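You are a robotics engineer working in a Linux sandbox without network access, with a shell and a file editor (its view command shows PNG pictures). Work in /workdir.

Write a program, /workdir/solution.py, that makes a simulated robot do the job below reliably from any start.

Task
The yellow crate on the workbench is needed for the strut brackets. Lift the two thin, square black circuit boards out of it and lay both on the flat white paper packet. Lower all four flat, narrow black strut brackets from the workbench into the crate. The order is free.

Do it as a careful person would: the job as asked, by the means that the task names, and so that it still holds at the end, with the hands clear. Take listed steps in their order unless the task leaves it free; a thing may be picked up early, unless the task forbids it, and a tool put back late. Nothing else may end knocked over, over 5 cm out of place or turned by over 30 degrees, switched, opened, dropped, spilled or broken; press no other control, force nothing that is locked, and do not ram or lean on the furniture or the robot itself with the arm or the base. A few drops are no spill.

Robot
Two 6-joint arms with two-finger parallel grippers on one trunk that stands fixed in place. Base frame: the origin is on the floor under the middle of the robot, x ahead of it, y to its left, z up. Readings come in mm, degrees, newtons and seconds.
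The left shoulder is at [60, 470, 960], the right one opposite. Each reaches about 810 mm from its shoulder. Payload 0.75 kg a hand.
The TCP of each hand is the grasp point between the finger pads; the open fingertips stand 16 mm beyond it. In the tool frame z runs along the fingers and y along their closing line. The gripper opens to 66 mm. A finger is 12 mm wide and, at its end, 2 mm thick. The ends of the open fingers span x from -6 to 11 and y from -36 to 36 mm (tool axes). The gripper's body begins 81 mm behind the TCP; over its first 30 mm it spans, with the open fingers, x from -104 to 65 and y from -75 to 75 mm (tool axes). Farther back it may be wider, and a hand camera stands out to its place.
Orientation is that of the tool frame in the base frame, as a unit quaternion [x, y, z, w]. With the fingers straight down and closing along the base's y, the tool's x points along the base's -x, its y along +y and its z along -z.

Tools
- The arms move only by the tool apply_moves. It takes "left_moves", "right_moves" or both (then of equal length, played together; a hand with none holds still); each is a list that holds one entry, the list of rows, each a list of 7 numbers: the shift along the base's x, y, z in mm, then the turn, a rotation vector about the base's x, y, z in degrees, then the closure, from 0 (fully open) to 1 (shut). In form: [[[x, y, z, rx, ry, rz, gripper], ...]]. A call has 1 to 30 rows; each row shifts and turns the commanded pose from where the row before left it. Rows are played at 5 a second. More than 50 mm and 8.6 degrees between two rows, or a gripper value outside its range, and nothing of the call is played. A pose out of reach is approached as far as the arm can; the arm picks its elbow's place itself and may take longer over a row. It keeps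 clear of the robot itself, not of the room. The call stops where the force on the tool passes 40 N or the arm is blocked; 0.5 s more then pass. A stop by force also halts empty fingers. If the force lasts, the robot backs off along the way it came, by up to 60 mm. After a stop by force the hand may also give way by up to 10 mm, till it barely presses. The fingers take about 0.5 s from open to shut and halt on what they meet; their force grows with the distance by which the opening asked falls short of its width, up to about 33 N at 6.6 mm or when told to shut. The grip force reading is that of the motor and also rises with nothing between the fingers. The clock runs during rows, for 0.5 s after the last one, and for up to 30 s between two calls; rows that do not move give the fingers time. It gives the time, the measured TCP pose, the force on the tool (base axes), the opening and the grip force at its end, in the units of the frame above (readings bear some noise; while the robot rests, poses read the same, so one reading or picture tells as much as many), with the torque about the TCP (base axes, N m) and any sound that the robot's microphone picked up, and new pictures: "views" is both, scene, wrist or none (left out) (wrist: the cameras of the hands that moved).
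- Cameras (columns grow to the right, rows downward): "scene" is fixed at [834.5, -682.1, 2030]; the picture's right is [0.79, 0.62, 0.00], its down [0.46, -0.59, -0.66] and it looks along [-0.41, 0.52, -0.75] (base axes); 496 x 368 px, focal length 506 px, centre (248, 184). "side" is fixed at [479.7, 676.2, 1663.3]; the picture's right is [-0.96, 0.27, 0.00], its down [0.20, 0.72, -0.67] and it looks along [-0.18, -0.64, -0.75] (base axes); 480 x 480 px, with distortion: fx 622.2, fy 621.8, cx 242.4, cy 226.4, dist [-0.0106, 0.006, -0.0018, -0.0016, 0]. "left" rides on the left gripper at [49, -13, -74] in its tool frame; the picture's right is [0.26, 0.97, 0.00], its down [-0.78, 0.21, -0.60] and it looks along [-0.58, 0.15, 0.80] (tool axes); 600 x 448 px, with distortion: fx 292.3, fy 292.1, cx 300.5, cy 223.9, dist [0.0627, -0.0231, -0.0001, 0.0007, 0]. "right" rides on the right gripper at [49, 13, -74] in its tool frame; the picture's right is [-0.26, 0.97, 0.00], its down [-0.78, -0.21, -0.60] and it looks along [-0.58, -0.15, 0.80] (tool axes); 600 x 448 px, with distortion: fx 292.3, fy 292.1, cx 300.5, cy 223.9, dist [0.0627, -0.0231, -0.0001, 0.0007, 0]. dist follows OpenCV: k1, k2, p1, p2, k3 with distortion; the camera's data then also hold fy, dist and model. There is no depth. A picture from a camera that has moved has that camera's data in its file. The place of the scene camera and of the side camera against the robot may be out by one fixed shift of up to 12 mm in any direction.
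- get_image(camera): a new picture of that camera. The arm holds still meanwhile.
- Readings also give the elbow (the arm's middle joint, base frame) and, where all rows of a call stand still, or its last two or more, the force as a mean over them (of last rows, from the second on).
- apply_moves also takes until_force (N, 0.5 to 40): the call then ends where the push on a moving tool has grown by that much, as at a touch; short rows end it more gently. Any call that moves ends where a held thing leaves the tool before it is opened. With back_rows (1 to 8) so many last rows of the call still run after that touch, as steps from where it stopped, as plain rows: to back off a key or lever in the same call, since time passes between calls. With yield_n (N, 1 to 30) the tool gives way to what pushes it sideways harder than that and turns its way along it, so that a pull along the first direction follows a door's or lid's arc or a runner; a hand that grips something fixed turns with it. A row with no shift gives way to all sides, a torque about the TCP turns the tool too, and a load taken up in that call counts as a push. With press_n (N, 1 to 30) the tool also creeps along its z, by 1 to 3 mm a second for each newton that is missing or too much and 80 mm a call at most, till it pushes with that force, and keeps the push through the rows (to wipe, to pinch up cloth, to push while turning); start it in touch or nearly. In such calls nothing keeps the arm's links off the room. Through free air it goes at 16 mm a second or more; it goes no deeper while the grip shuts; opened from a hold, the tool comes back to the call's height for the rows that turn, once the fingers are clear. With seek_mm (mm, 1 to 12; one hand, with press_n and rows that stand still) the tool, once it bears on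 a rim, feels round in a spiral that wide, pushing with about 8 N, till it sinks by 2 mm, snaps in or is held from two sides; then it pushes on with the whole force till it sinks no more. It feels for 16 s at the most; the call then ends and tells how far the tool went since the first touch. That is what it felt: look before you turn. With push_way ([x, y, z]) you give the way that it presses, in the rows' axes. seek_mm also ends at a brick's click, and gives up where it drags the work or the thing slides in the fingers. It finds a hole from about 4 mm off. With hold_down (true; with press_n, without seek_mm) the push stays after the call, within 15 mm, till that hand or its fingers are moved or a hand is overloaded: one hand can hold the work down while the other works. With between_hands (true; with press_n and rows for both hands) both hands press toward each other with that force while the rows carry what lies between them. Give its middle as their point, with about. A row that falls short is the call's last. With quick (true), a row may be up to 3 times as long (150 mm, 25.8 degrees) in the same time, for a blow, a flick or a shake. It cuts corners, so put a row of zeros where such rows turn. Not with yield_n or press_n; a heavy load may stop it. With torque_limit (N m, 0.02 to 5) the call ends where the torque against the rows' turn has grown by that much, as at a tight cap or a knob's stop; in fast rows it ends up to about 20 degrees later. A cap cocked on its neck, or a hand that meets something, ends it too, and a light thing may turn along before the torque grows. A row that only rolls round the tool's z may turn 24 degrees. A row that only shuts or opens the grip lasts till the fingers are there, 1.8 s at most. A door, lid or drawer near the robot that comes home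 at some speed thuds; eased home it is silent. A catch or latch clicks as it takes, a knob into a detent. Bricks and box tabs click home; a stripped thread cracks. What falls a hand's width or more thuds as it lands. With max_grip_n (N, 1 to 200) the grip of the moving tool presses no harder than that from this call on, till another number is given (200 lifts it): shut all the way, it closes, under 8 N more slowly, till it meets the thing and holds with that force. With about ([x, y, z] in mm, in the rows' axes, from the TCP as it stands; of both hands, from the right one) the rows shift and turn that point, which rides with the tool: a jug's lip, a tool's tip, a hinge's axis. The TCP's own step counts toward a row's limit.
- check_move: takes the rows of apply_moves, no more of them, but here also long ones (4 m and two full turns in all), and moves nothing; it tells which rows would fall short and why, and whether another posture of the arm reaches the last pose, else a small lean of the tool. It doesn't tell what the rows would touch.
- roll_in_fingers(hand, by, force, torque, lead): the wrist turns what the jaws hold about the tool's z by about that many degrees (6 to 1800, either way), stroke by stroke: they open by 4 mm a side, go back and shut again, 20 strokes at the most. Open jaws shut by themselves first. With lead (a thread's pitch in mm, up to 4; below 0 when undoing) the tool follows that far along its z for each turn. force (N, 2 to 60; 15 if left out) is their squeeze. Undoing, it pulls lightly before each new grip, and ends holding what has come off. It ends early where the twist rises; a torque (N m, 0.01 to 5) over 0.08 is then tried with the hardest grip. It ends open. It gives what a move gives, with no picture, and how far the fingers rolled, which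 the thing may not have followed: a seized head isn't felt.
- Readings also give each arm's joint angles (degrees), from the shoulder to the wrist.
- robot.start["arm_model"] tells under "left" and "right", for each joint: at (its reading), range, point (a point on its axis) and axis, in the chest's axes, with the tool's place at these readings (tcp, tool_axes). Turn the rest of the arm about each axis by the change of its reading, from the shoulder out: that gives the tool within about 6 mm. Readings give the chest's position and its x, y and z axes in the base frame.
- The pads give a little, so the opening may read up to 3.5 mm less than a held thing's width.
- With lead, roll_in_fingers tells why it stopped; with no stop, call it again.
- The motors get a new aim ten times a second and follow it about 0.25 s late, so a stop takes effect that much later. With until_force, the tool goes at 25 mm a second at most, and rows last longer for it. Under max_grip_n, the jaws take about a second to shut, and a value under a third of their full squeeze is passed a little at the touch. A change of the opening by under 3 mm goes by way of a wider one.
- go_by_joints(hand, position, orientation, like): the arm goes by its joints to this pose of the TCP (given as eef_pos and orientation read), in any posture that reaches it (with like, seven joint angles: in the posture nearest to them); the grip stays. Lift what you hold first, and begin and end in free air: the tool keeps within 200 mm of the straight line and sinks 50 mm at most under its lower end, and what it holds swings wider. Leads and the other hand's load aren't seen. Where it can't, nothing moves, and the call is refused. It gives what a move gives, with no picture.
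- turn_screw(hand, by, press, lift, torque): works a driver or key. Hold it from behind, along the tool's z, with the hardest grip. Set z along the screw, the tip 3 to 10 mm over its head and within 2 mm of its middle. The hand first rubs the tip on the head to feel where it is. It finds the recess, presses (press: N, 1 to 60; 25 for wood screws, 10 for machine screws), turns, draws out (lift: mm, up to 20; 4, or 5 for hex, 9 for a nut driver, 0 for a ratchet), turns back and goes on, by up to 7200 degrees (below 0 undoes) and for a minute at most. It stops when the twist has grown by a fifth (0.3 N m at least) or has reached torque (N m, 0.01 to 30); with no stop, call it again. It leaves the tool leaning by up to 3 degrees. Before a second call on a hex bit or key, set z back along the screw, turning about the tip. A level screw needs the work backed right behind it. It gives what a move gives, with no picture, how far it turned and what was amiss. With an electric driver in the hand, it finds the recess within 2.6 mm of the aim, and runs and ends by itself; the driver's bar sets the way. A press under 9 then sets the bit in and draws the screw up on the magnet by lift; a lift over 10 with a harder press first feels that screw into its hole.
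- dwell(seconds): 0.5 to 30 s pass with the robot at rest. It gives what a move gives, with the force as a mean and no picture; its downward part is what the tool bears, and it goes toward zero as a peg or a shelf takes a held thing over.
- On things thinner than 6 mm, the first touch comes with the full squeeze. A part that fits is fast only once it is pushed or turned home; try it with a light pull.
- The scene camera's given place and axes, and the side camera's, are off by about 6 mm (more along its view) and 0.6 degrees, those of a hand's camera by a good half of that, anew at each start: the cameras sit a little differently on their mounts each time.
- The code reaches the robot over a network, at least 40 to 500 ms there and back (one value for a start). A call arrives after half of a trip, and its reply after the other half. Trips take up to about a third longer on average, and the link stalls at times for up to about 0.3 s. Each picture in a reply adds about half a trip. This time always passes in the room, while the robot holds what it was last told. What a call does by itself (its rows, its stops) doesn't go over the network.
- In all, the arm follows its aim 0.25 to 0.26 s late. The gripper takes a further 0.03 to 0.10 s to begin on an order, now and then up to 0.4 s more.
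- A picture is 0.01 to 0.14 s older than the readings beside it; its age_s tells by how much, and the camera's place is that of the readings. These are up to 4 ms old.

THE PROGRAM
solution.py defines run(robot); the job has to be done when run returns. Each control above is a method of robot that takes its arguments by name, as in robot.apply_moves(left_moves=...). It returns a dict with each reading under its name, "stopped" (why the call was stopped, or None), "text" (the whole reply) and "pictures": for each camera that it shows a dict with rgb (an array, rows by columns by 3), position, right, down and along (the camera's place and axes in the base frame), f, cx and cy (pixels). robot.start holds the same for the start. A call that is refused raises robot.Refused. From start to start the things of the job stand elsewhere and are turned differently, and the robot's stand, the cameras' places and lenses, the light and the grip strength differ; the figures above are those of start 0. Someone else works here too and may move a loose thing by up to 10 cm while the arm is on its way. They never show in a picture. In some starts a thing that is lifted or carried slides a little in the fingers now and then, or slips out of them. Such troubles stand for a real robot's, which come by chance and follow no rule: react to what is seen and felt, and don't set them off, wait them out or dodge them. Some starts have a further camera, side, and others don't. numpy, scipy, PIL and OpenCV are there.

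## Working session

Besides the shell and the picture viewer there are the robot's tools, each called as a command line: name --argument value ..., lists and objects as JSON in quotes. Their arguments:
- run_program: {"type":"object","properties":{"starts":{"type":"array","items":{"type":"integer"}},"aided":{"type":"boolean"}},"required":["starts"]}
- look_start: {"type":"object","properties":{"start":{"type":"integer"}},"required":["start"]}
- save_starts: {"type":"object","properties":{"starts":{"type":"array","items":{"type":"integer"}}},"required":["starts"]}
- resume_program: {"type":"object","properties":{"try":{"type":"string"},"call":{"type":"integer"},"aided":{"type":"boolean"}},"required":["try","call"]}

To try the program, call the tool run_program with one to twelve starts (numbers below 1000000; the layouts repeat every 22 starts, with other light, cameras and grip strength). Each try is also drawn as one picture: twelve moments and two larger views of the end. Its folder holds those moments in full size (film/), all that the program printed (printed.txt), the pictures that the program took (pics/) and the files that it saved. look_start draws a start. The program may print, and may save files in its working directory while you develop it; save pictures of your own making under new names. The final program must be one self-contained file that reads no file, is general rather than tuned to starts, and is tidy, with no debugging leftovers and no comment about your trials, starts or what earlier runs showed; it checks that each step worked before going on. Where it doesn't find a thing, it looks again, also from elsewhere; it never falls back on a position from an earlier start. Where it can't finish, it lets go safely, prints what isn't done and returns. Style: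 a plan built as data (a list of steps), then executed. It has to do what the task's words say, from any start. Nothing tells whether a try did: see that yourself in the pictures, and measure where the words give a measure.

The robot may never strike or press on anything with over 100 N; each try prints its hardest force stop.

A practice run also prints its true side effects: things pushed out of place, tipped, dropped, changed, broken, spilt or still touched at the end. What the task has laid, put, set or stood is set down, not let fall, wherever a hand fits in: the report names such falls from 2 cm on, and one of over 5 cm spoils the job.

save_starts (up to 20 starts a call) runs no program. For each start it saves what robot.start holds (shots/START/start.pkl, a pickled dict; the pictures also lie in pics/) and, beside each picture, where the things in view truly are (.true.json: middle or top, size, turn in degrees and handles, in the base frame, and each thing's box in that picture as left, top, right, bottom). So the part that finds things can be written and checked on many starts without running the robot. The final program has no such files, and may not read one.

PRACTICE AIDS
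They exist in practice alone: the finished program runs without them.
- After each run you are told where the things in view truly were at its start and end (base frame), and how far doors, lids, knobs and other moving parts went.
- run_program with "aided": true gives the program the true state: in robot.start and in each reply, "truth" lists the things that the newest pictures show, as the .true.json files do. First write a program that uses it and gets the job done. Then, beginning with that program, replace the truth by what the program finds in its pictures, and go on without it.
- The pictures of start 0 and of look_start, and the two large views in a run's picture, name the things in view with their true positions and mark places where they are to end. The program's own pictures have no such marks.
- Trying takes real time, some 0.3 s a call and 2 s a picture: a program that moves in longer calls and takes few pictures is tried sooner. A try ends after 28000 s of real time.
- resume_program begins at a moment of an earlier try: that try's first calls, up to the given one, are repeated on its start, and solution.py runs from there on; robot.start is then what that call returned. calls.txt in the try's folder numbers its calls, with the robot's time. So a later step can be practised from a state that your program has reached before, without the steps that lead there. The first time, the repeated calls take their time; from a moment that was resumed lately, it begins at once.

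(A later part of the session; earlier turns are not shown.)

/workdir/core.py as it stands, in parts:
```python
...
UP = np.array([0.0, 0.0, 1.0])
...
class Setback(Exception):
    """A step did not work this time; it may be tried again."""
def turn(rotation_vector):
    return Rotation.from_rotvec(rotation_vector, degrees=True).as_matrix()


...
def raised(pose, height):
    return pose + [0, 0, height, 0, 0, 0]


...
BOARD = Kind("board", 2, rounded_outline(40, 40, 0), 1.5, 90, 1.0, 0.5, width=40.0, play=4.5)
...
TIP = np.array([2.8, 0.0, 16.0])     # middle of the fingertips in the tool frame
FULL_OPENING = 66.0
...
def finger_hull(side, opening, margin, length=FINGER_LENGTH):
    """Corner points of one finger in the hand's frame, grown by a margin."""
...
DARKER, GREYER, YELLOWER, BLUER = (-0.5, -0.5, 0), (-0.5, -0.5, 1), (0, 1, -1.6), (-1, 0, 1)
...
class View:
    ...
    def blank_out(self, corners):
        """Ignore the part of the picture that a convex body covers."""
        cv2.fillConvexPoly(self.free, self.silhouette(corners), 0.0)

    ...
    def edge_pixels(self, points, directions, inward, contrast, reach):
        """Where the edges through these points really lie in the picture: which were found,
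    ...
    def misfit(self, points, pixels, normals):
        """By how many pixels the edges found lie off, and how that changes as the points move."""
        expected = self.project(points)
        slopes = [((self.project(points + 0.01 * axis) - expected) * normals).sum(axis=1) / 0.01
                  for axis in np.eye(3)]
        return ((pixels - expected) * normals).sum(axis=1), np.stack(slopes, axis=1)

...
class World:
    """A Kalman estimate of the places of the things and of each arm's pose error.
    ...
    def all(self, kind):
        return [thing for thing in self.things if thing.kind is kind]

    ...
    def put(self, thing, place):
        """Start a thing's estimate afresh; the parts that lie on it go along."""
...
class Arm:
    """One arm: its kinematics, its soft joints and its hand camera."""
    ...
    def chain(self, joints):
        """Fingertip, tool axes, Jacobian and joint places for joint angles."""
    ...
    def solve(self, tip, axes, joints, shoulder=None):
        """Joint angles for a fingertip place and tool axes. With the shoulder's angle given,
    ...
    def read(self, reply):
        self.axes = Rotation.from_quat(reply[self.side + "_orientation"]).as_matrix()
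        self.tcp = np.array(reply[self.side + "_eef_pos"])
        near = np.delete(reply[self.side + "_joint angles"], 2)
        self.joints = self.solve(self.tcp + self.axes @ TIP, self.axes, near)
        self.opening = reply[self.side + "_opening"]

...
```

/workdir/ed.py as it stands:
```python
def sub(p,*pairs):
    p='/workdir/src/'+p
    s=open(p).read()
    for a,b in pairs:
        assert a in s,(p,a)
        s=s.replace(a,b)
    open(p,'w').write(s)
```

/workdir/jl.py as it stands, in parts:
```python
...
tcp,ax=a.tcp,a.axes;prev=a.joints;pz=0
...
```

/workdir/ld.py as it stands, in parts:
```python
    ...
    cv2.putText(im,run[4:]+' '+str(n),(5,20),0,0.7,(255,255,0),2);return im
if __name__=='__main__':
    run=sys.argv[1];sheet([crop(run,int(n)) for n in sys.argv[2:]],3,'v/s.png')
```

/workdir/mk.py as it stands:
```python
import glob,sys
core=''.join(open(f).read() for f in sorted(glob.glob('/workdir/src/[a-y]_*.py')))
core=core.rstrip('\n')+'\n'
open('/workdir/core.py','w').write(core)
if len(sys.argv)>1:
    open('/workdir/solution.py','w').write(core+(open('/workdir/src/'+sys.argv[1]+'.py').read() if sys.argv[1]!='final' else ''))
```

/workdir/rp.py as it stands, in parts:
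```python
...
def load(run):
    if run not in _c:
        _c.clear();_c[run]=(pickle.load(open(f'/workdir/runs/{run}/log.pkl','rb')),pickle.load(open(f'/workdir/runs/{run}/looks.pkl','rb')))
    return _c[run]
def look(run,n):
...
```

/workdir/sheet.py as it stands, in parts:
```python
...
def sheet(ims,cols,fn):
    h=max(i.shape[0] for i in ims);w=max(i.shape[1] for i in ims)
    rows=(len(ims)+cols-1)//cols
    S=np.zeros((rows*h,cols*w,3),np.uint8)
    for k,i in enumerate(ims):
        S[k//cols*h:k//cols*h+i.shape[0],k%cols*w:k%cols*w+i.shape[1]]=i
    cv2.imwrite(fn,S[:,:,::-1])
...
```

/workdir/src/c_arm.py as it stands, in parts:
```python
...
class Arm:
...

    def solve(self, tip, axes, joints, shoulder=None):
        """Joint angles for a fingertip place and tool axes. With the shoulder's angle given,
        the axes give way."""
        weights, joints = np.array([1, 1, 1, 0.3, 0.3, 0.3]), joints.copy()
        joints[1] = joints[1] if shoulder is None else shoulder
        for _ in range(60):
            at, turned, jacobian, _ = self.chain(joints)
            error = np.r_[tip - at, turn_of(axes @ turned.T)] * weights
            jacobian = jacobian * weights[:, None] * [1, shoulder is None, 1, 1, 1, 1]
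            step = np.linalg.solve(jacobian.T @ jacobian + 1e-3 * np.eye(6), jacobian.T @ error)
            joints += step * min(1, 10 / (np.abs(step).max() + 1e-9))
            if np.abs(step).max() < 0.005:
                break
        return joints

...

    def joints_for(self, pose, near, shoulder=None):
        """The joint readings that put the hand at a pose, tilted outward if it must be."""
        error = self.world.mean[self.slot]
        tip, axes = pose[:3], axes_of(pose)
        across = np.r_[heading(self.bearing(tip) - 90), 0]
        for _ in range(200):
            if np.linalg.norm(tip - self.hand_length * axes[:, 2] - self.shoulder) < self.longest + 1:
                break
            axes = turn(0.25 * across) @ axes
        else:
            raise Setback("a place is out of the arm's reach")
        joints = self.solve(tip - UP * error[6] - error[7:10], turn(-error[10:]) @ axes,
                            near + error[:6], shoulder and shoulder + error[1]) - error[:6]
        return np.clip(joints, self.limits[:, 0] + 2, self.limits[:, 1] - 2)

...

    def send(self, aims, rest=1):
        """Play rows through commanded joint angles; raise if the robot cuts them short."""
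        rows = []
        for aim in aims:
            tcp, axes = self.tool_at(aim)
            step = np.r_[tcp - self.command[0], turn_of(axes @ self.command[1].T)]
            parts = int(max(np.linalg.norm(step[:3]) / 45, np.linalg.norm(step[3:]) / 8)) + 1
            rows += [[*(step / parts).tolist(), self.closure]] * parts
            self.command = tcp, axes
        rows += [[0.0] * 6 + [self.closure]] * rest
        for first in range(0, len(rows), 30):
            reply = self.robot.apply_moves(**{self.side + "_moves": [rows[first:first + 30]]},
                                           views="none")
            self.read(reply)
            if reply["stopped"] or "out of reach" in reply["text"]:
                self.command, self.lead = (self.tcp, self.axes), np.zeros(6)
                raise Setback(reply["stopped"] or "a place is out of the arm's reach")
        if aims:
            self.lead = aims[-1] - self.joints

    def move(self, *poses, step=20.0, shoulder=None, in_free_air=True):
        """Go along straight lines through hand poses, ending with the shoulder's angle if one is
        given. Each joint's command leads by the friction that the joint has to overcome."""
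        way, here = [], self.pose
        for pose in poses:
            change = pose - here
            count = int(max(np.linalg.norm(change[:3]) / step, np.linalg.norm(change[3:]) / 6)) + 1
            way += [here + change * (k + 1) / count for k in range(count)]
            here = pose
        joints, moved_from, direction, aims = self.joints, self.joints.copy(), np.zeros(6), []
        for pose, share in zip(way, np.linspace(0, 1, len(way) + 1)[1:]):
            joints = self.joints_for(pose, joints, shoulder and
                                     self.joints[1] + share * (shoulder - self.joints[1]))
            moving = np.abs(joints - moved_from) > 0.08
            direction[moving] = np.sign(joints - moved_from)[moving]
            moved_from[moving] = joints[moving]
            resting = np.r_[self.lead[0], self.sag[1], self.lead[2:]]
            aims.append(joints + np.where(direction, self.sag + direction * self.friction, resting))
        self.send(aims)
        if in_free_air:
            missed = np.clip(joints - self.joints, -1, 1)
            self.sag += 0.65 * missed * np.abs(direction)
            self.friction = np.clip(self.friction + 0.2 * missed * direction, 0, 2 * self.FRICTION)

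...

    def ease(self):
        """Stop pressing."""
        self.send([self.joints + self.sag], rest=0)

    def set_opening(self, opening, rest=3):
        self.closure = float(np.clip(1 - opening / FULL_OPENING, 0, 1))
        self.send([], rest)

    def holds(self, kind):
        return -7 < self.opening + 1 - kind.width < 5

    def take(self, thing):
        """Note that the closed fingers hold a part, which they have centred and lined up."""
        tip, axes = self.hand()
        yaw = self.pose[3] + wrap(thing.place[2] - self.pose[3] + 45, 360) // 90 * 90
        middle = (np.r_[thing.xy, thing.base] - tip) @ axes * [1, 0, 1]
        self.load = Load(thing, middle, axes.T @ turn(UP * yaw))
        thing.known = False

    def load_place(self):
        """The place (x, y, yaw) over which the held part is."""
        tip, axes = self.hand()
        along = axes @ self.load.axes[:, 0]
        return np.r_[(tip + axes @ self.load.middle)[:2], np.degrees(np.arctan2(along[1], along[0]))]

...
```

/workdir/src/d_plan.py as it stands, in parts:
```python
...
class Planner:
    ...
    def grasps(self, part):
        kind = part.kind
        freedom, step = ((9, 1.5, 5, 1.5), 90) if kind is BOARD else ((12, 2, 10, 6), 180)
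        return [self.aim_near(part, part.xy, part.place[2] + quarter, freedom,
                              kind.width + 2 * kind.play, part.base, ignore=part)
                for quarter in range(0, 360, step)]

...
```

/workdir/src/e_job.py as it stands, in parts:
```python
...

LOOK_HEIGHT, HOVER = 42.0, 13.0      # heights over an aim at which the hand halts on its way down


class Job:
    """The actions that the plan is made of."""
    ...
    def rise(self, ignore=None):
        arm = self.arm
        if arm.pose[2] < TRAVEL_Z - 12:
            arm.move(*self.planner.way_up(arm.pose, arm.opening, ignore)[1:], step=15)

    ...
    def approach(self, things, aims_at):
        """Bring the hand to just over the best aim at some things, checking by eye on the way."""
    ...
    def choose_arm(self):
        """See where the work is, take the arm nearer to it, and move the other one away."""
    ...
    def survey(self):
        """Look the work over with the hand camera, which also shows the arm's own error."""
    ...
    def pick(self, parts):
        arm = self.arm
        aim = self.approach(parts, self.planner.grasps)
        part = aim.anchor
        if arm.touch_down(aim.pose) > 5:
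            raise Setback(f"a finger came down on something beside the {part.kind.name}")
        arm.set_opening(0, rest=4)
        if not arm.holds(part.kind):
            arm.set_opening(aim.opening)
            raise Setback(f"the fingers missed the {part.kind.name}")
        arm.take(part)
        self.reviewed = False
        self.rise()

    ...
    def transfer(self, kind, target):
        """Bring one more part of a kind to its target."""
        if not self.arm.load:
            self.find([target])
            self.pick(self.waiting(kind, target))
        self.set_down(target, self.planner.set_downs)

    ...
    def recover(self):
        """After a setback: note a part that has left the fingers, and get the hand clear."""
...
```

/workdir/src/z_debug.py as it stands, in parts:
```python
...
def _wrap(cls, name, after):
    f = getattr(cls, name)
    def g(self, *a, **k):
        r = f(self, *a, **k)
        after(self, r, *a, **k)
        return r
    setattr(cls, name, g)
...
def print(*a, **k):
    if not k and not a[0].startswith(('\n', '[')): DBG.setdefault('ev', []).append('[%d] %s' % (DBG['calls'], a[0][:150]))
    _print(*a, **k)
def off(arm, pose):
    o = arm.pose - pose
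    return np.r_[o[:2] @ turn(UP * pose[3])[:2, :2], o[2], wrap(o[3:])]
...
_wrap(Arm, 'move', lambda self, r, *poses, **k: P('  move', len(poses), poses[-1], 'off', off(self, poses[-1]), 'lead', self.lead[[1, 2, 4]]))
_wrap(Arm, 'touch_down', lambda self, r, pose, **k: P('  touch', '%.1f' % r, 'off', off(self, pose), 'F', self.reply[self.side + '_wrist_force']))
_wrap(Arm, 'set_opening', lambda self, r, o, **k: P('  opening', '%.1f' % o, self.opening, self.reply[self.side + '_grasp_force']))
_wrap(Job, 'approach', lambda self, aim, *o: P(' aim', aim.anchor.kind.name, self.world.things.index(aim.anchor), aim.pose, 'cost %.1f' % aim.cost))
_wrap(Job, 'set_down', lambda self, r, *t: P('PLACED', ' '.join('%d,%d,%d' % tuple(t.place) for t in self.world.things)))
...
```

```bash
cd /workdir && cat jl.py | head -30; cat rp.py; cat > tj.py <<'E'
from rp import *
import sys,re
np.set_printoptions(precision=2,suppress=True,linewidth=200)
run=sys.argv[1]
L,K=load(run);w=World()
class R: start=L[0][2]
side=K[0]['side']
a=Arm(R,side,w);cmd=a.command
lo,hi=int(sys.argv[2]),int(sys.argv[3])
# commanded pose by summing rows
tcp=np.array(L[0][2][side+'_eef_pos']);ax=Rotation.from_quat(L[0][2][side+'_orientation']).as_matrix();tcp,ax=a.command
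for n,(name,k,r) in enumerate(L):
    if name=='apply_moves' and side+'_moves' in k:
        for row in k[side+'_moves'][0]: tcp=tcp+row[:3];ax=turn(row[3:6])@ax
        a.read(r)
        if lo<=n<=hi:
            c=a.solve(tcp+ax@TIP,ax,a.joints)
            print(n,'q',a.joints,'lead',c-a.joints,'tip',a.chain(a.joints)[0],'F',r[side+'_wrist_force'])
E
python3 tj.py 015_start26 18 24; python3 tj.py 015_start26 38 44;  python3 tj.py 010_start21 50 56; python3 tj.py 009_start0 18 26
```

```text
import pickle,numpy as np,sys
from t1 import *
L=pickle.load(open(f'/workdir/runs/{sys.argv[1]}/log.pkl','rb'));side=sys.argv[2]
want=set()
for x in sys.argv[3:]:
    lo,hi=map(int,x.split('-'));want|=set(range(lo,hi+1))
r=R();r.start=L[0][2];w=World();a=Arm(r,side,w)
tcp,ax=a.tcp,a.axes;prev=a.joints;pz=0
np.set_printoptions(precision=2,suppress=True,linewidth=200)
for i,(n,k,rep) in enumerate(L):
    if n!='apply_moves' or side+'_moves' not in k: continue
    for row in k[side+'_moves'][0]: tcp=tcp+row[:3];ax=turn(row[3:6])@ax
    a.read(rep);q=a.solve(tcp+ax@TIP,ax,a.joints)
    if rep['stopped']: tcp,ax=a.tcp,a.axes
    if i in want: print(i,'lead',(q-a.joints)[[1,2,4]],'moved',(a.joints-prev)[[1,2,4]],'z %.1f cmd %.1f'%(a.tcp[2],tcp[2]),'F',rep[side+'_wrist_force'])
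    prev=a.joints
"""replay of one look of a run: returns view, world, arm as they were before observe"""
import pickle, numpy as np, cv2
from core import *
np.set_printoptions(precision=2,suppress=True,linewidth=200)
class R: pass
_c={}
def load(run):
    if run not in _c:
        _c.clear();_c[run]=(pickle.load(open(f'/workdir/runs/{run}/log.pkl','rb')),pickle.load(open(f'/workdir/runs/{run}/looks.pkl','rb')))
    return _c[run]
def look(run,n):
    L,K=load(run);k=K[n-1];r=R();r.start=L[0][2];w=World();a=Arm(r,k['side'],w)
    w.mean=k['mean'].copy();w.spread=k['spread'].copy()
    for t,kn in zip(w.things,k['known']): t.known=kn
    a.joints=k['joints'];a.opening=k['opening'];a.eye=k['eye'];a.eye_checked=True
    if k['load']: a.load=Load(w.things[k['load'][0]],*k['load'][1:3])
    f=[q for q in K if q['side']==k['side']][0]
    v=View(L[k['call']][2]['pictures'][k['side']],View(L[f['call']][2]['pictures'][k['side']]).tint)
    v.eye,v.axes=a.eye,a.eye_axes
    a.blank_out_hand(v)
    a.place_camera(v)
    return v,w,a
18 q [52.21 34.63 61.52 -8.81 77.55 53.59] lead [-0.06  0.22 -0.76 -0.04  0.42  0.17] tip [414.64 -61.66 928.56] F [2.9, 4.0, 6.6]
19 q [52.23 34.62 63.19 -9.04 75.52 54.05] lead [ 0.11 -0.66 -0.6  -0.2   0.19  0.24] tip [415.14 -61.6  920.16] F [6.9, 9.3, 4.1]
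21 q [52.4  34.4  66.22 -9.42 71.49 54.85] lead [ 0.01 -0.45 -0.34 -0.    0.11  0.  ] tip [415.4  -59.74 907.17] F [10.5, 13.8, 10.0]
22 q [52.4  33.78 67.35 -9.42 70.16 54.88] lead [-0.13 -0.05 -0.27  0.15 -0.02 -0.11] tip [415.33 -59.35 907.28] F [8.8, 12.9, 14.4]
23 q [52.39 33.81 67.42 -9.48 69.74 54.93] lead [-0.11 -0.08 -0.34  0.21  0.39 -0.15] tip [416.3  -58.58 906.88] F [9.4, 14.2, 11.7]
24 q [52.42 32.73 52.42 -9.24 85.42 53.62] lead [-0.16  0.13 -2.    0.05  0.95 -0.38] tip [417.8  -58.03 994.99] F [-13.1, -17.6, -8.7]
38 q [29.41 40.97 51.85 -4.87 78.04 14.87] lead [ 0.02  1.16  3.76 -0.41 -4.75  0.31] tip [ 567.52 -203.74  920.17] F [1.9, 0.5, 5.4]
40 q [29.39 40.86 54.6  -4.64 75.04 14.46] lead [ 0.    0.21  3.71 -0.57 -4.72  0.69] tip [ 567.08 -202.94  906.97] F [19.2, 10.2, 9.3]
41 q [29.37 40.42 55.44 -4.6  74.12 14.49] lead [ 0.02  0.61  3.74 -0.72 -4.86  0.93] tip [ 567.3  -202.86  906.97] F [18.3, 9.7, 10.1]
42 q [29.38 39.52 57.14 -4.66 72.34 14.6 ] lead [ 0.02  1.13  3.35 -0.67 -4.57  0.84] tip [ 567.45 -202.73  907.17] F [15.9, 9.5, 12.1]
43 q [29.27 39.51 57.08 -4.73 72.2  14.5 ] lead [ 0.13  1.14  3.42 -0.61 -4.43  0.93] tip [ 568.81 -203.52  907.78] F [-0.2, -0.7, 3.0]
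44 q [29.27 33.54 51.08 -4.92 77.93 13.91] lead [ 0.01 -2.53  6.22 -0.43 -5.73  0.57] tip [ 570.99 -203.55  999.53] F [25.0, 14.3, 6.8]
50 q [50.03 38.45 56.65 -4.75 84.26 47.34] lead [-0.16 -1.04 -0.27 -0.07  0.11  0.08] tip [414.05 -71.86 916.16] F [10.2, 13.0, 4.1]
52 q [49.97 38.85 56.22 -4.64 84.69 47.37] lead [-0.1   0.16 -1.37  0.14  0.77  0.06] tip [414.05 -72.02 914.68] F [-17.4, -20.3, -4.9]
53 q [49.98 38.79 58.45 -4.63 81.79 47.46] lead [-0.05 -0.72  0.06  0.14 -0.27  0.04] tip [414.78 -70.86 903.56] F [12.2, 16.5, 11.3]
54 q [49.99 38.56 58.86 -4.65 81.28 47.51] lead [-0.02 -0.55  0.52  0.16 -0.8  -0.  ] tip [414.94 -70.6  903.55] F [12.1, 13.5, 14.5]
55 q [49.95 38.18 59.53 -4.6  80.58 47.5 ] lead [ 0.02 -0.16 -0.14  0.11 -0.1   0.01] tip [415.1  -70.7  903.64] F [12.1, 14.3, 13.7]
56 q [49.99 33.5  51.85 -4.48 88.86 47.06] lead [-0.06 -2.02 -0.94  0.04  0.64 -0.11] tip [414.53 -70.3  987.38] F [19.1, 23.4, 7.5]
18 q [ 49.86   3.99 107.38   9.04  67.96 -90.6 ] lead [ 0.07  0.37 -0.21 -0.11 -0.7  -0.04] tip [272.2  174.08 932.06] F [-0.1, -0.5, 6.2]
19 q [ 50.14   6.03 107.78   9.08  66.75 -91.32] lead [ 0.29  0.49 -0.39 -0.09 -0.33  0.14] tip [271.51 172.33 917.16] F [1.5, 0.7, 6.8]
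21 q [ 50.2    5.89 110.49   9.3   62.35 -91.76] lead [ 0.26 -0.4   0.28 -0.17 -1.37  0.08] tip [271.86 171.95 905.27] F [7.4, -7.4, 11.8]
22 q [ 50.21   5.04 111.53   9.49  60.37 -92.1 ] lead [ 0.26  0.3   0.32 -0.34 -1.1   0.25] tip [273.09 170.36 905.98] F [8.4, -6.8, 18.0]
23 q [ 50.27   5.02 111.77   9.55  60.02 -91.85] lead [ 0.19  0.31  0.08 -0.4  -0.74  0.01] tip [272.6  170.13 904.99] F [1.8, -0.7, 11.7]
24 q [ 50.54   0.09 100.24   8.13  76.45 -88.14] lead [-0.01 -1.84 -0.88 -0.06 -0.34 -0.11] tip [272.91 169.16 992.48] F [3.3, -1.6, -8.6]
25 q [ 26.12  28.64  51.16  -1.73 100.49  -2.  ] lead [ 0.12  0.47 -1.58 -0.43  0.54  0.64] tip [ 500.67  261.36 1032.32] F [-22.0, 9.4, -10.2]
```

```bash
cd /workdir && cat > bp.py <<'E'
from rp import *
import sys,glob
def fit_board(v,a,show=None):
    """v in hand frame with fingers blanked; returns middle(top), axes"""
    mid,ax=a.load.middle+a.load.axes[:,2]*1.5,a.load.axes.copy()
    s=np.linspace(-18,18,40);o=np.ones(40)*20
    loc=np.concatenate([np.c_[s,o],np.c_[s,-o],np.c_[o,s],np.c_[-o,s]]);dirs=np.repeat([[1,0,0],[1,0,0],[0,1,0],[0,1,0]],40,axis=0).astype(float)
    x=np.zeros(6);prior=np.diag(1/np.array([3,2,2,3,3,3.])**2)
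    for reach in (9,6,4,3,2,2,2):
        M,A=mid+x[:3],turn(x[3:])@ax
        e=(v.eye-M)@A
        # near edges show their lower edge
        out=np.repeat([[0,1],[0,-1],[1,0],[-1,0]],40,axis=0)
        low=((e[:2]-loc)*out).sum(axis=1)>0
        P=np.c_[loc,-1.5*low]@A.T+M
        f,px,nm=v.edge_pixels(P,dirs@A.T,M-P,DARKER,reach)
        err,sl=v.misfit(P,px,nm)
        J=np.c_[sl,np.radians(np.cross(P-M,sl))];w=f/(1+(4*err/reach)**2)*4
        H=(J.T*w)@J+prior
        x+=np.linalg.solve(H,(J.T*w)@err-prior@x)
    M,A=mid+x[:3],turn(x[3:])@ax
    if show is not None:
        im=cv2.resize(np.clip((v.rgb/255)**.6*255,0,255).astype(np.uint8)[60:250,190:420],None,fx=2.3,fy=2.3,interpolation=cv2.INTER_CUBIC)
        for p,g,e_ in zip(px,f,err):
            if g: cv2.circle(im,tuple(((p+.5-[190,60])*2.3).astype(int).tolist()),1,(0,255,0) if abs(e_)<.6 else (255,0,0),-1)
        show.append(im)
    return M,A,(f&(abs(err)<.6)).reshape(4,-1).sum(axis=1),np.sqrt(np.diag(np.linalg.inv(H)))
def measure(run,n,show=None):
    v,w,a=look(run,n);v.eye,v.axes=a.eye,a.eye_axes;v.free[:]=1
    for side in (-1,1): v.blank_out(finger_hull(side,a.opening,1.0,72))
    M,A,c,sd=fit_board(v,a,show)
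    d=[max(((M-np.array([x,side*20,0]))@A[:,2]) for x in (-4.8,4.8)) for side in (-1,1)]
    return d,np.degrees(np.arcsin(A[1,2])),c,sd
if __name__=='__main__':
  show=[]
  for run in sys.argv[1:]:
    L,K=load(run);s='';last=None
    for n in range(1,len(K)+1):
        k=K[n-1]
        if k['load'] and k['load'][0] in (2,3):
            if last is None or not np.allclose(last,k['load'][1]): s+='\n   est %.1f:'%np.degrees(np.arcsin(k['load'][2][1,2]));last=k['load'][1]
            d,r,c,sd=measure(run,n,show);s+='  [%.1f %.1f r%.1f n%d]'%(*d,r,c.min())
    print(run,s)
  from sheet import sheet
  sheet(show[:12],3,'v/s.png')
E
python3 bp.py 015_start26 015_start24 015_start25 015_start27 015_start28 015_start29 009_start0 010_start21 010_start6 010_start7 010_start9 010_start10 010_start11
```

```text
015_start26 
   est 0.5:  [0.6 0.2 r0.5 n1]  [0.5 1.3 r-1.0 n12]  [0.5 0.2 r0.5 n3]
   est 1.9:  [0.3 -0.6 r1.3 n17]  [0.3 -0.6 r1.2 n18]  [0.3 -0.5 r1.2 n18]
015_start24 
   est 1.7:  [-1.2 -1.0 r-0.3 n16]  [-1.1 -1.0 r-0.2 n17]  [-1.2 -1.0 r-0.2 n17]
015_start25 
   est 1.2:  [0.6 -0.3 r1.3 n16]  [1.1 1.9 r-1.2 n10]  [0.6 -0.4 r1.3 n16]
   est -0.2:  [0.3 0.6 r-0.5 n9]  [0.2 1.0 r-1.1 n7]  [0.2 0.6 r-0.5 n11]
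015_start27 
   est 0.4:  [0.9 0.5 r0.6 n13]  [0.9 0.5 r0.6 n15]  [0.5 0.1 r0.5 n15]
   est -1.0:  [1.0 1.9 r-1.3 n1]  [0.6 0.7 r-0.1 n14]  [0.6 0.6 r-0.1 n14]
015_start28 
   est 1.8:  [-0.8 0.9 r-2.5 n12]  [-0.9 -0.7 r-0.2 n13]  [-0.9 1.3 r-3.0 n9]
015_start29 
   est 0.8:  [5.9 5.2 r1.1 n1]  [6.0 5.1 r1.3 n1]  [4.6 3.7 r1.3 n16]
   est 1.2:  [0.9 0.4 r0.7 n12]  [1.1 -0.1 r1.7 n11]  [0.9 0.4 r0.7 n12]
009_start0 
   est 2.6:  [-0.9 -1.6 r1.0 n10]  [-0.8 -1.6 r1.1 n13]  [-0.7 -1.8 r1.5 n12]
   est 2.4:  [-1.0 -1.3 r0.5 n15]  [-1.0 -1.3 r0.5 n15]  [-0.8 -1.4 r0.8 n14]
010_start21 
   est 0.4:  [0.8 2.2 r-1.9 n9]  [0.7 2.1 r-2.0 n10]  [0.7 2.1 r-2.0 n10]
   est 0.5:  [2.0 0.6 r2.0 n11]
   est 0.3:  [0.6 0.4 r0.3 n12]  [0.6 0.4 r0.3 n11]  [0.6 0.4 r0.3 n12]
010_start6 
   est 0.8:  [0.8 0.4 r0.6 n13]  [0.7 0.4 r0.4 n12]  [0.7 0.4 r0.5 n13]
   est 0.4:  [0.4 2.1 r-2.4 n10]  [-0.5 0.8 r-1.9 n7]  [0.2 -0.8 r1.5 n12]
010_start7 
   est 0.3:  [-0.3 1.4 r-2.5 n10]  [-0.3 1.4 r-2.5 n10]  [-0.4 1.5 r-2.7 n10]
   est 0.7:  [0.0 -0.9 r1.3 n19]  [0.2 -1.3 r2.2 n19]  [-0.0 -0.9 r1.2 n19]
010_start9 
   est 1.1:  [0.6 0.3 r0.5 n12]  [0.6 0.3 r0.5 n12]  [0.7 1.8 r-1.6 n11]
   est 0.7:  [0.7 0.1 r0.8 n13]  [0.8 0.2 r0.9 n14]  [0.8 0.2 r0.8 n14]
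010_start10 
   est 1.2:  [-2.4 1.0 r-5.0 n10]  [-2.7 -1.4 r-2.0 n11]  [-2.7 -1.2 r-2.2 n11]
   est 0.9:  [0.7 0.0 r0.9 n15]  [0.6 0.1 r0.8 n15]  [0.6 -0.0 r0.9 n15]
010_start11 
   est 0.8:  [-0.2 -0.7 r0.7 n15]  [-0.3 -0.6 r0.5 n14]  [-0.3 -0.7 r0.5 n14]
   est 1.5:  [-0.0 -0.8 r1.1 n15]  [0.0 -1.0 r1.5 n12]  [-0.2 -0.9 r1.1 n15]
```

View /workdir/v/s.png

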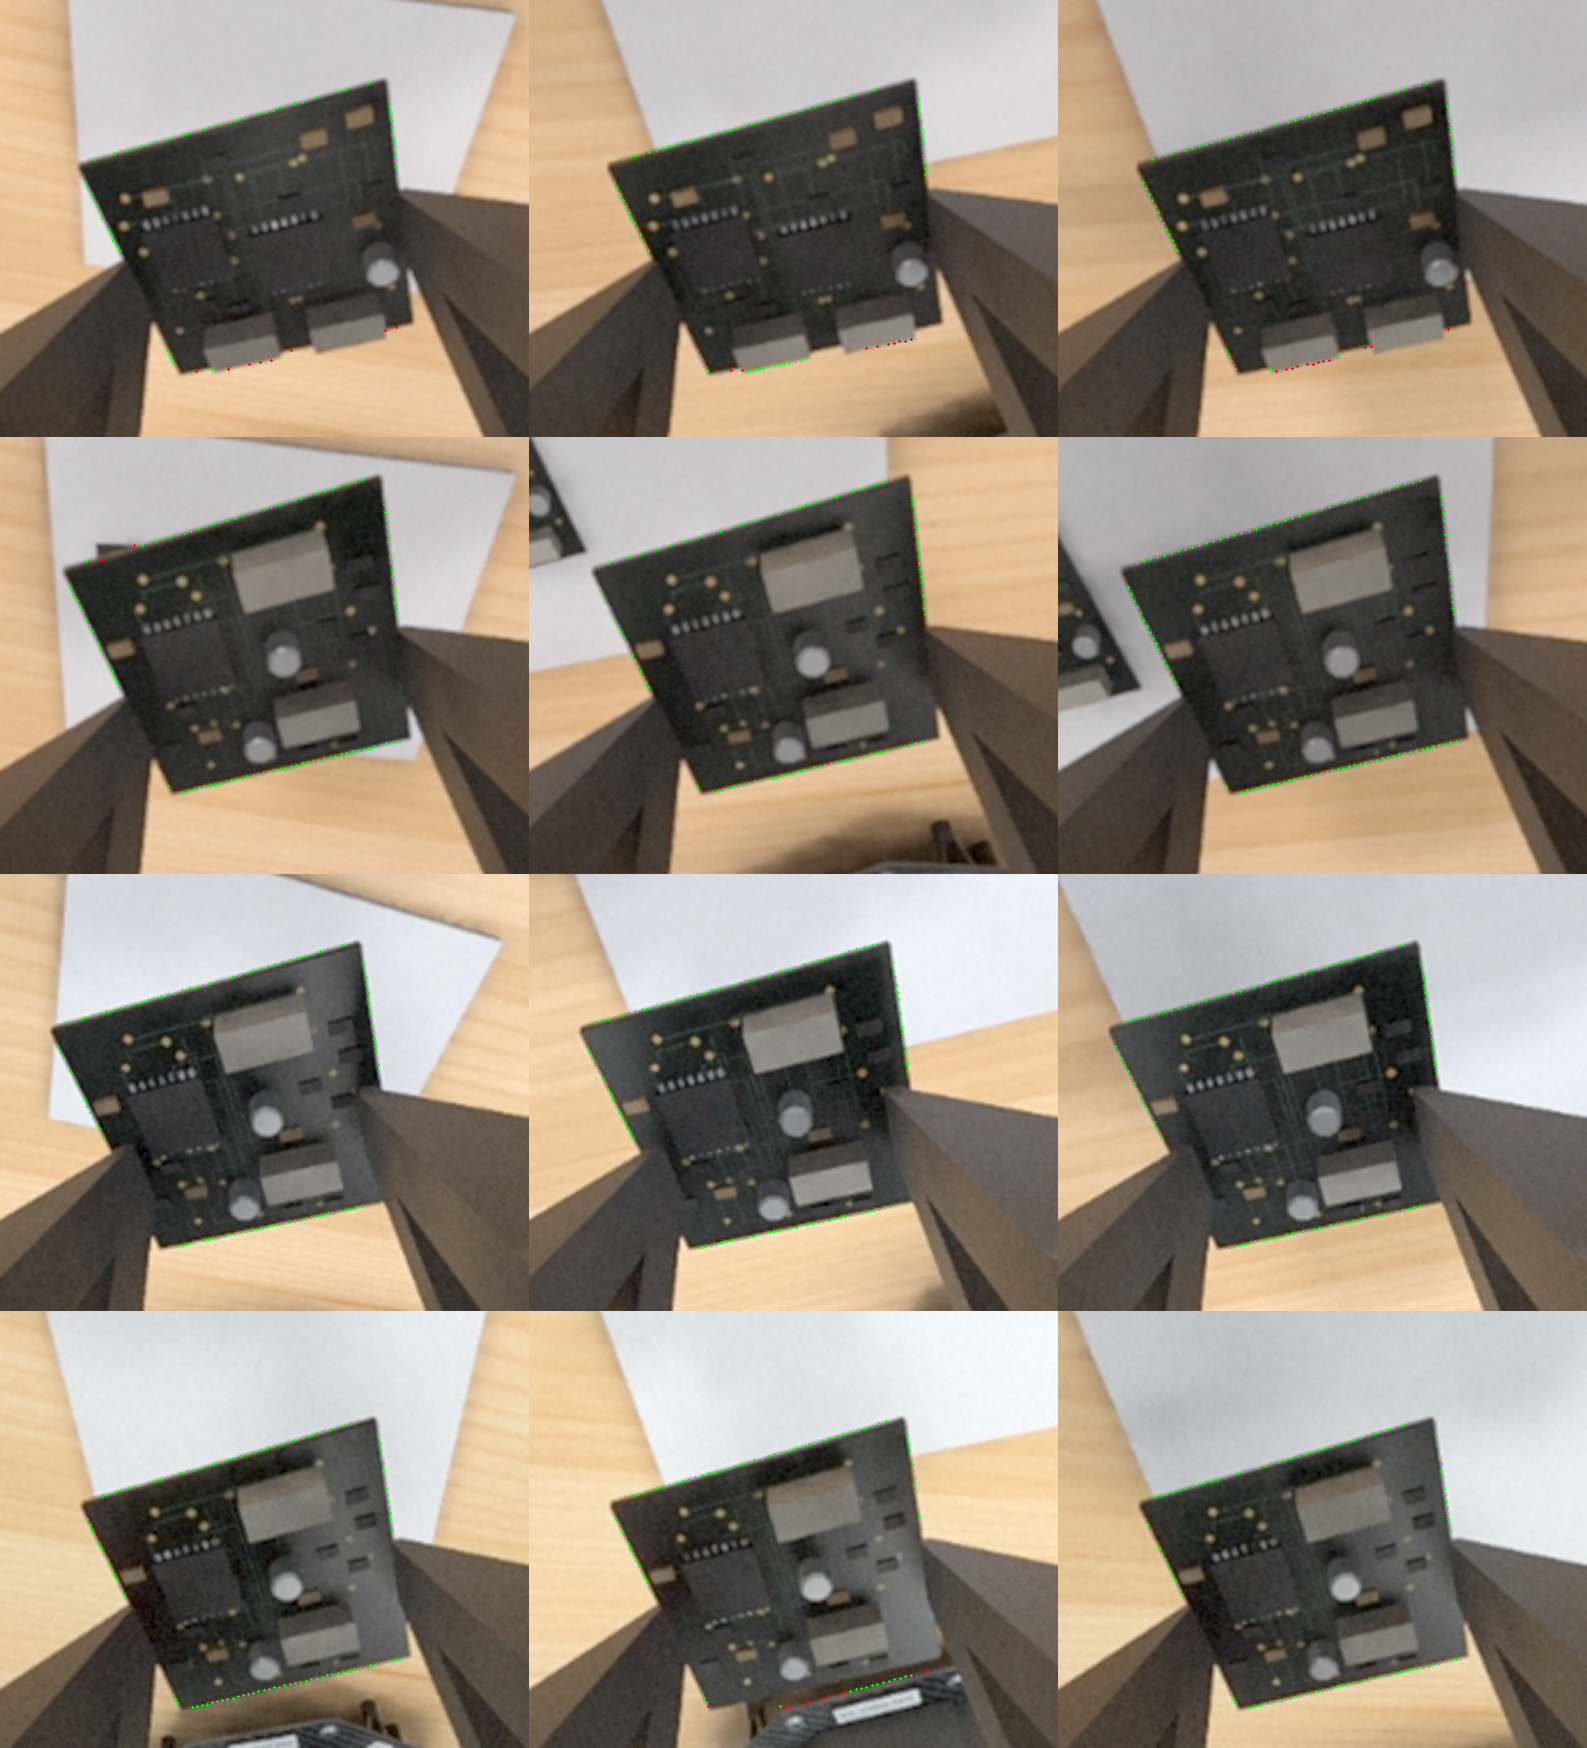

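```bash
cd /workdir && cp -r src src_v1 && grep -h "opening 0.0 3" runs/009*/printed.txt runs/010*/printed.txt runs/015*/printed.txt | awk '{print $5}' | sort | uniq -c | tr '\n' ';' && python3 - <<'E'
from ed import sub
s=open('/workdir/src/c_arm.py').read()
a=s.index('    def move(self, *poses');b=s.index('    def ease(self)')
new='''    def drive(self, path, in_free_air=True):
        """Go through joint angles. Each joint's command leads by the friction that it has to
        overcome; what the joints miss in free air improves that lead."""
        moved_from, direction, aims = self.joints.copy(), np.zeros(6), []
        resting = np.r_[self.lead[0], self.sag[1], self.lead[2:]]
        for joints in path:
            moving = np.abs(joints - moved_from) > 0.08
            direction[moving] = np.sign(joints - moved_from)[moving]
            moved_from[moving] = joints[moving]
            aims.append(joints + np.where(direction, self.sag + direction * self.friction, resting))
        self.send(aims)
        if in_free_air:
            missed = np.clip(path[-1] - self.joints, -1, 1)
            self.sag += 0.65 * missed * np.abs(direction)
            self.friction = np.clip(self.friction + 0.2 * missed * direction, 0, 2 * self.FRICTION)

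    def move(self, *poses, step=20.0, in_free_air=True):
        """Go along straight lines through hand poses."""
        path, here = [self.joints], self.pose
        for pose in poses:
            change = pose - here
            count = int(max(np.linalg.norm(change[:3]) / step, np.linalg.norm(change[3:]) / 6)) + 1
            for k in range(count):
                path.append(self.joints_for(here + change * (k + 1) / count, path[-1]))
            here = pose
        if poses:
            self.drive(path[1:], in_free_air)

    def settle(self, pose, height):
        """Halt over a pose, with every joint but the shoulder where it will be in that pose."""
        for _ in range(5):
            goal = self.joints_for(pose, self.joints)
            effect, astray = self.chain(goal)[2], self.joints - goal
            shift, tilt = (effect @ (astray * [1, 0, 1, 1, 1, 1])).reshape(2, 3) @ turn(UP * pose[3])
            high_enough = abs(effect[2, 1] * astray[1] - height) < 4
            if high_enough and (np.abs([*shift, *tilt]) < [2.5, 1, 2.5, 0.35, 1.5, 2]).all():
                return
            goal[1] = self.joints[1] if high_enough else goal[1] + height / effect[2, 1]
            self.drive(np.linspace(self.joints, goal, 3)[1:])

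    def touch_down(self, pose):
        """Lower the settled hand with the shoulder alone, which keeps it level, till it sinks no
        more. Return how high over the pose it touched; it is left pressing lightly."""
        aim = self.joints + self.lead
        landing = self.joints_for(pose, self.joints)[1] + self.sag[1] + self.friction[1]
        for nudge in range(6):
            before, start = self.pose[2], aim.copy()
            aim[1] = landing + 0.2 + 0.6 * nudge
            self.send(np.linspace(start, aim, 2 if nudge else 6)[1:])
            if nudge and before - self.pose[2] < 0.8:
                return self.pose[2] - pose[2]
        raise Setback("the hand met nothing where it should touch")

'''
open('/workdir/src/c_arm.py','w').write(s[:a]+new+s[b:])
sub('c_arm.py',
('''    def solve(self, tip, axes, joints, shoulder=None):
        """Joint angles for a fingertip place and tool axes. With the shoulder's angle given,
        the axes give way."""
        weights, joints = np.array([1, 1, 1, 0.3, 0.3, 0.3]), joints.copy()
        joints[1] = joints[1] if shoulder is None else shoulder
''','''    def solve(self, tip, axes, joints):
        """Joint angles, near the given ones, for a fingertip place and tool axes."""
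        weights, joints = np.array([1, 1, 1, 0.3, 0.3, 0.3]), joints.copy()
'''),
("jacobian = jacobian * weights[:, None] * [1, shoulder is None, 1, 1, 1, 1]","jacobian = jacobian * weights[:, None]"),
("def joints_for(self, pose, near, shoulder=None):","def joints_for(self, pose, near):"),
("near + error[:6], shoulder and shoulder + error[1]) - error[:6]","near + error[:6]) - error[:6]"),
("        if aims:\n            self.lead","        if len(aims):\n            self.lead"),
('''    def set_opening(self, opening, rest=3):
        self.closure = float(np.clip(1 - opening / FULL_OPENING, 0, 1))
        self.send([], rest)
''','''    def set_opening(self, opening):
        self.closure = float(np.clip(1 - opening / FULL_OPENING, 0, 1))
        self.send([], rest=3)

    def grip(self, force):
        self.closure = 1.0
        self.send([], rest=6, max_grip_n=force)
'''),
("def send(self, aims, rest=1):","def send(self, aims, rest=1, **options):"),
('''                                           views="none")''','''                                           views="none", **options)'''),
)
sub('e_job.py',("""        arm.set_opening(0, rest=4)
        if not arm.holds""","""        arm.grip(SQUEEZE)
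        if not arm.holds"""),("        arm.set_opening(0, rest=4)\n","        arm.grip(SQUEEZE)\n"),
("halts on its way down\n","halts on its way down\nSQUEEZE = 12.0                       # in newtons\n"))
sub('d_plan.py',("((9, 1.5, 5, 1.5), 90)","((9, 1.5, 5, 0.4), 90)"))
sub('z_debug.py',("_wrap(Job, 'approach'","_wrap(Arm, 'grip', lambda self, r, f: P('  grip', self.opening, self.reply[self.side + '_grasp_force'], self.pose))\n_wrap(Arm, 'settle', lambda self, r, pose, h: P('  settled', off(self, pose), 'lead', self.lead[[1, 2, 4]]))\n_wrap(Job, 'approach'"),
("'off', off(self, pose), 'F'","'off', off(self, pose), 'lead', self.lead[[1, 2, 4]], 'F'"))
E
cat src/z_debug.py > src/z_grip.py; cat >> src/z_grip.py <<'E'

def _run(robot):
    job = Job(robot); job.choose_arm(); job.survey(); arm = job.arm; w = job.world
    job.transfer(BOARD, w.packet); job.transfer(BOARD, w.packet)
    board = min(w.all(BOARD), key=lambda b: np.linalg.norm(b.xy - arm.shoulder[:2]))
    for roll, force in ((0, 12), (0, 33), (1, 12), (1, 33), (-1, 12), (-1, 33), (0, 6), (1, 6), (-1, 6)):
        try:
            def aims(part):
                out = job.planner.grasps(part)
                for a in out: a.planned[5] = roll
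                return out
            aim = job.approach([board], aims)
            h = arm.touch_down(aim.pose); arm.grip(force); p0 = arm.pose; o0 = arm.opening
            if not arm.holds(BOARD): print('missed', roll, force); arm.set_opening(49); job.rise(); continue
            arm.take(board); arm.move(raised(aim.pose, 14)); arm.look(); n = 0; c = arm.closure
            for n in range(6):
                r = robot.apply_moves(**{arm.side + '_moves': [([[0, 0, 12, 0, 0, 0, c]] * 2 + [[0, 0, -12, 0, 0, 0, c]] * 2) * 7]}, views='none')
                arm.read(r)
                if r['stopped']: arm.command, arm.lead = (arm.tcp, arm.axes), np.zeros(6); break
            print('R %.1f F %d: h %.1f lean %.1f roll %.2f open %.1f -> %.1f after %d %s' % (roll, force, h, p0[4], p0[5], o0, arm.opening, n, 'LOST' if r['stopped'] else ''))
            if r['stopped']: job.recover(); continue
            arm.look()
            arm.settle(aim.pose, HOVER); arm.touch_down(aim.pose); arm.ease(); w.put(board, arm.load_place()); arm.load = None
            arm.set_opening(49); job.rise(board); arm.look()
        except Setback as e:
            print('setback %s' % e); job.recover()
E
python3 mk.py z_grip
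```

```text
      2 3.6;      1 32.5;      1 35.4;      1 35.5;      1 35.6;      1 35.7;      1 35.8;      1 38.6;     10 38.7;     10 38.8;     12 38.9;      2 39.0;      2 39.1;
```

run_program --starts '[24,26]'

```text
start 24: the program ran to its end; ended at 746 s after 343 calls; force stops 0; side effects: none; picture: runs/019_start24/film.png
truly, at the start (base frame, mm): square sensor board middle [364.0, -20.0, 907.0], turned -90.0 degrees; white packet middle [566.0, -156.0, 902.0], turned -179.0 degrees; square sensor board middle [415.0, -20.0, 908.0], turned -90.0 degrees; strut bracket middle [427.0, -153.0, 904.0], turned 141.0 degrees; yellow crate middle [389.0, -20.0, 936.0], turned -90.0 degrees; strut bracket middle [472.0, -140.0, 904.0], turned -126.0 degrees; strut bracket middle [470.0, -183.0, 904.0], turned -127.0 degrees; strut bracket middle [419.0, -206.0, 904.0], turned -124.0 degrees; nut bag middle [548.0, 34.0, 909.0], turned -63.0 degrees
truly, at the end (base frame, mm): square sensor board middle [563.0, -129.0, 907.0], turned -72.0 degrees; white packet middle [573.0, -158.0, 902.0], turned -179.0 degrees; square sensor board middle [564.0, -186.0, 907.0], turned -86.0 degrees; strut bracket middle [427.0, -153.0, 904.0], turned 141.0 degrees; yellow crate middle [388.0, -14.0, 935.0], turned -89.0 degrees; strut bracket middle [472.0, -140.0, 904.0], turned -126.0 degrees; strut bracket middle [470.0, -183.0, 904.0], turned -127.0 degrees; strut bracket middle [419.0, -206.0, 904.0], turned -124.0 degrees; nut bag middle [549.0, 34.0, 909.0], turned -63.0 degrees; round pod lid middle [803.0, -68.0, 1014.0], turned -62.0 degrees; parachute pod middle [803.0, -68.0, 955.0], turned -62.0 degrees
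-0.3  0.8 -0.1 -0.   0. ] lead [ 2.2 -2.7  1.4] F [-2.6, -0.5, 10.1]
[341 743s]   opening 49.0 49.3 0.0
[342 746s]   move 7 [ 569.  -187.1  995.     4.6   18.9    2.7] off [ 0.3 -0.4  0.1  0.5 -0.3 -0.3] lead [ 1.1 -2.9  1.3]
[343 746s] look 74 [ 569 -188  995    5   19    2] kssskkkk pa0.87/0.51 bo0.75/0.62 bo0.75/0.82





























































































































































































































































































































































































































































































































































































































































































































































































































































































































































































































































































































































































































































































































































































































































































































































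[94] R 0.0 F 12: h 0.5 lean 11.4 roll -0.09 open 39.5 -> 39.5 after 5 
[127] R 0.0 F 33: h 0.6 lean 10.5 roll -0.38 open 38.9 -> 38.9 after 5 
[159] R 1.0 F 12: h 1.2 lean 10.6 roll 0.73 open 39.2 -> 39.2 after 5 
[190] R 1.0 F 33: h 0.6 lean 11.3 roll 0.74 open 38.9 -> 38.9 after 5 
[218] R -1.0 F 12: h 0.6 lean 10.6 roll -0.67 open 39.2 -> 39.2 after 5 
[247] R -1.0 F 33: h 0.7 lean 10.6 roll -0.67 open 38.9 -> 38.9 after 5 
[275] R 0.0 F 6: h 0.6 lean 12.0 roll -0.14 open 39.5 -> 39.5 after 5 
[304] R 1.0 F 6: h 1.0 lean 11.9 roll 0.76 open 39.5 -> 39.5 after 5 
[335] R -1.0 F 6: h 0.6 lean 11.2 roll -0.58 open 39.5 -> 39.5 after 5 
[343 746s] real time 1165 cpu 37

start 26: the program ran to its end; ended at 839 s after 339 calls; force stops 0; side effects: none; picture: runs/019_start26/film.png
truly, at the start (base frame, mm): square sensor board middle [364.0, -70.0, 907.0], turned -90.0 degrees; white packet middle [565.0, -202.0, 902.0], turned -173.0 degrees; square sensor board middle [415.0, -70.0, 908.0], turned -90.0 degrees; strut bracket middle [427.0, -203.0, 904.0], turned 141.0 degrees; yellow crate middle [389.0, -70.0, 936.0], turned -90.0 degrees; strut bracket middle [472.0, -190.0, 904.0], turned -126.0 degrees; strut bracket middle [470.0, -233.0, 904.0], turned -127.0 degrees; strut bracket middle [419.0, -256.0, 904.0], turned -124.0 degrees
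truly, at the end (base frame, mm): square sensor board middle [564.0, -171.0, 907.0], turned -78.0 degrees; white packet middle [570.0, -197.0, 902.0], turned -173.0 degrees; square sensor board middle [578.0, -230.0, 907.0], turned -79.0 degrees; strut bracket middle [427.0, -203.0, 904.0], turned 141.0 degrees; yellow crate middle [388.0, -73.0, 935.0], turned -89.0 degrees; strut bracket middle [472.0, -190.0, 904.0], turned -126.0 degrees; strut bracket middle [470.0, -233.0, 904.0], turned -127.0 degrees; strut bracket middle [419.0, -256.0, 904.0], turned -124.0 degrees; nut bag middle [549.0, -16.0, 909.0], turned -63.0 degrees; round pod lid middle [803.0, -118.0, 1014.0], turned -62.0 degrees; parachute pod middle [803.0, -118.0, 955.0], turned -62.0 degrees
h -0.1 off [-1.  -1.  -0.1 -0.1 -0.1 -0. ] lead [ 1.1 -1.1  0.5] F [-20.2, -10.2, 4.4]
[337 836s]   opening 49.0 49.5 0.1
[338 839s]   move 7 [ 572.5 -236.6  995.    11.4   13.4    0.2] off [1.9 1.1 3.4 0.2 0.3 0.2] lead [-0.9 -1.   0.4]
[339 839s] look 74 [ 574 -235  999   12   14    0] kssskkkk pa0.89/0.42 bo0.77/0.60 bo0.75/0.95







































































































































































































































































































































































































































































































































































































































































































































































































































































































































































































































































































































































































































































































































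





















































































































































































































[92] R 0.0 F 12: h 0.8 lean 7.9 roll 0.20 open 39.5 -> 39.5 after 5 
[119] R 0.0 F 33: h 0.4 lean 7.4 roll 0.18 open 38.8 -> 38.8 after 5 
[146] R 1.0 F 12: h 1.0 lean 7.8 roll 0.74 open 39.2 -> 39.2 after 5 
[178] R 1.0 F 33: h 0.6 lean 8.2 roll 0.71 open 38.8 -> 38.8 after 5 
[209] R -1.0 F 12: h 1.4 lean 8.2 roll -0.81 open 39.2 -> 39.2 after 5 
[241] R -1.0 F 33: h 0.8 lean 7.8 roll -0.64 open 38.8 -> 38.8 after 5 
[273] R 0.0 F 6: h 1.0 lean 7.9 roll 0.18 open 39.5 -> 39.5 after 5 
[300] R 1.0 F 6: h 0.9 lean 7.8 roll 0.73 open 39.5 -> 39.5 after 5 
[330] R -1.0 F 6: h 1.4 lean 7.4 roll -0.73 open 39.5 -> 39.5 after 5 
[339 839s] real time 1286 cpu 38
```

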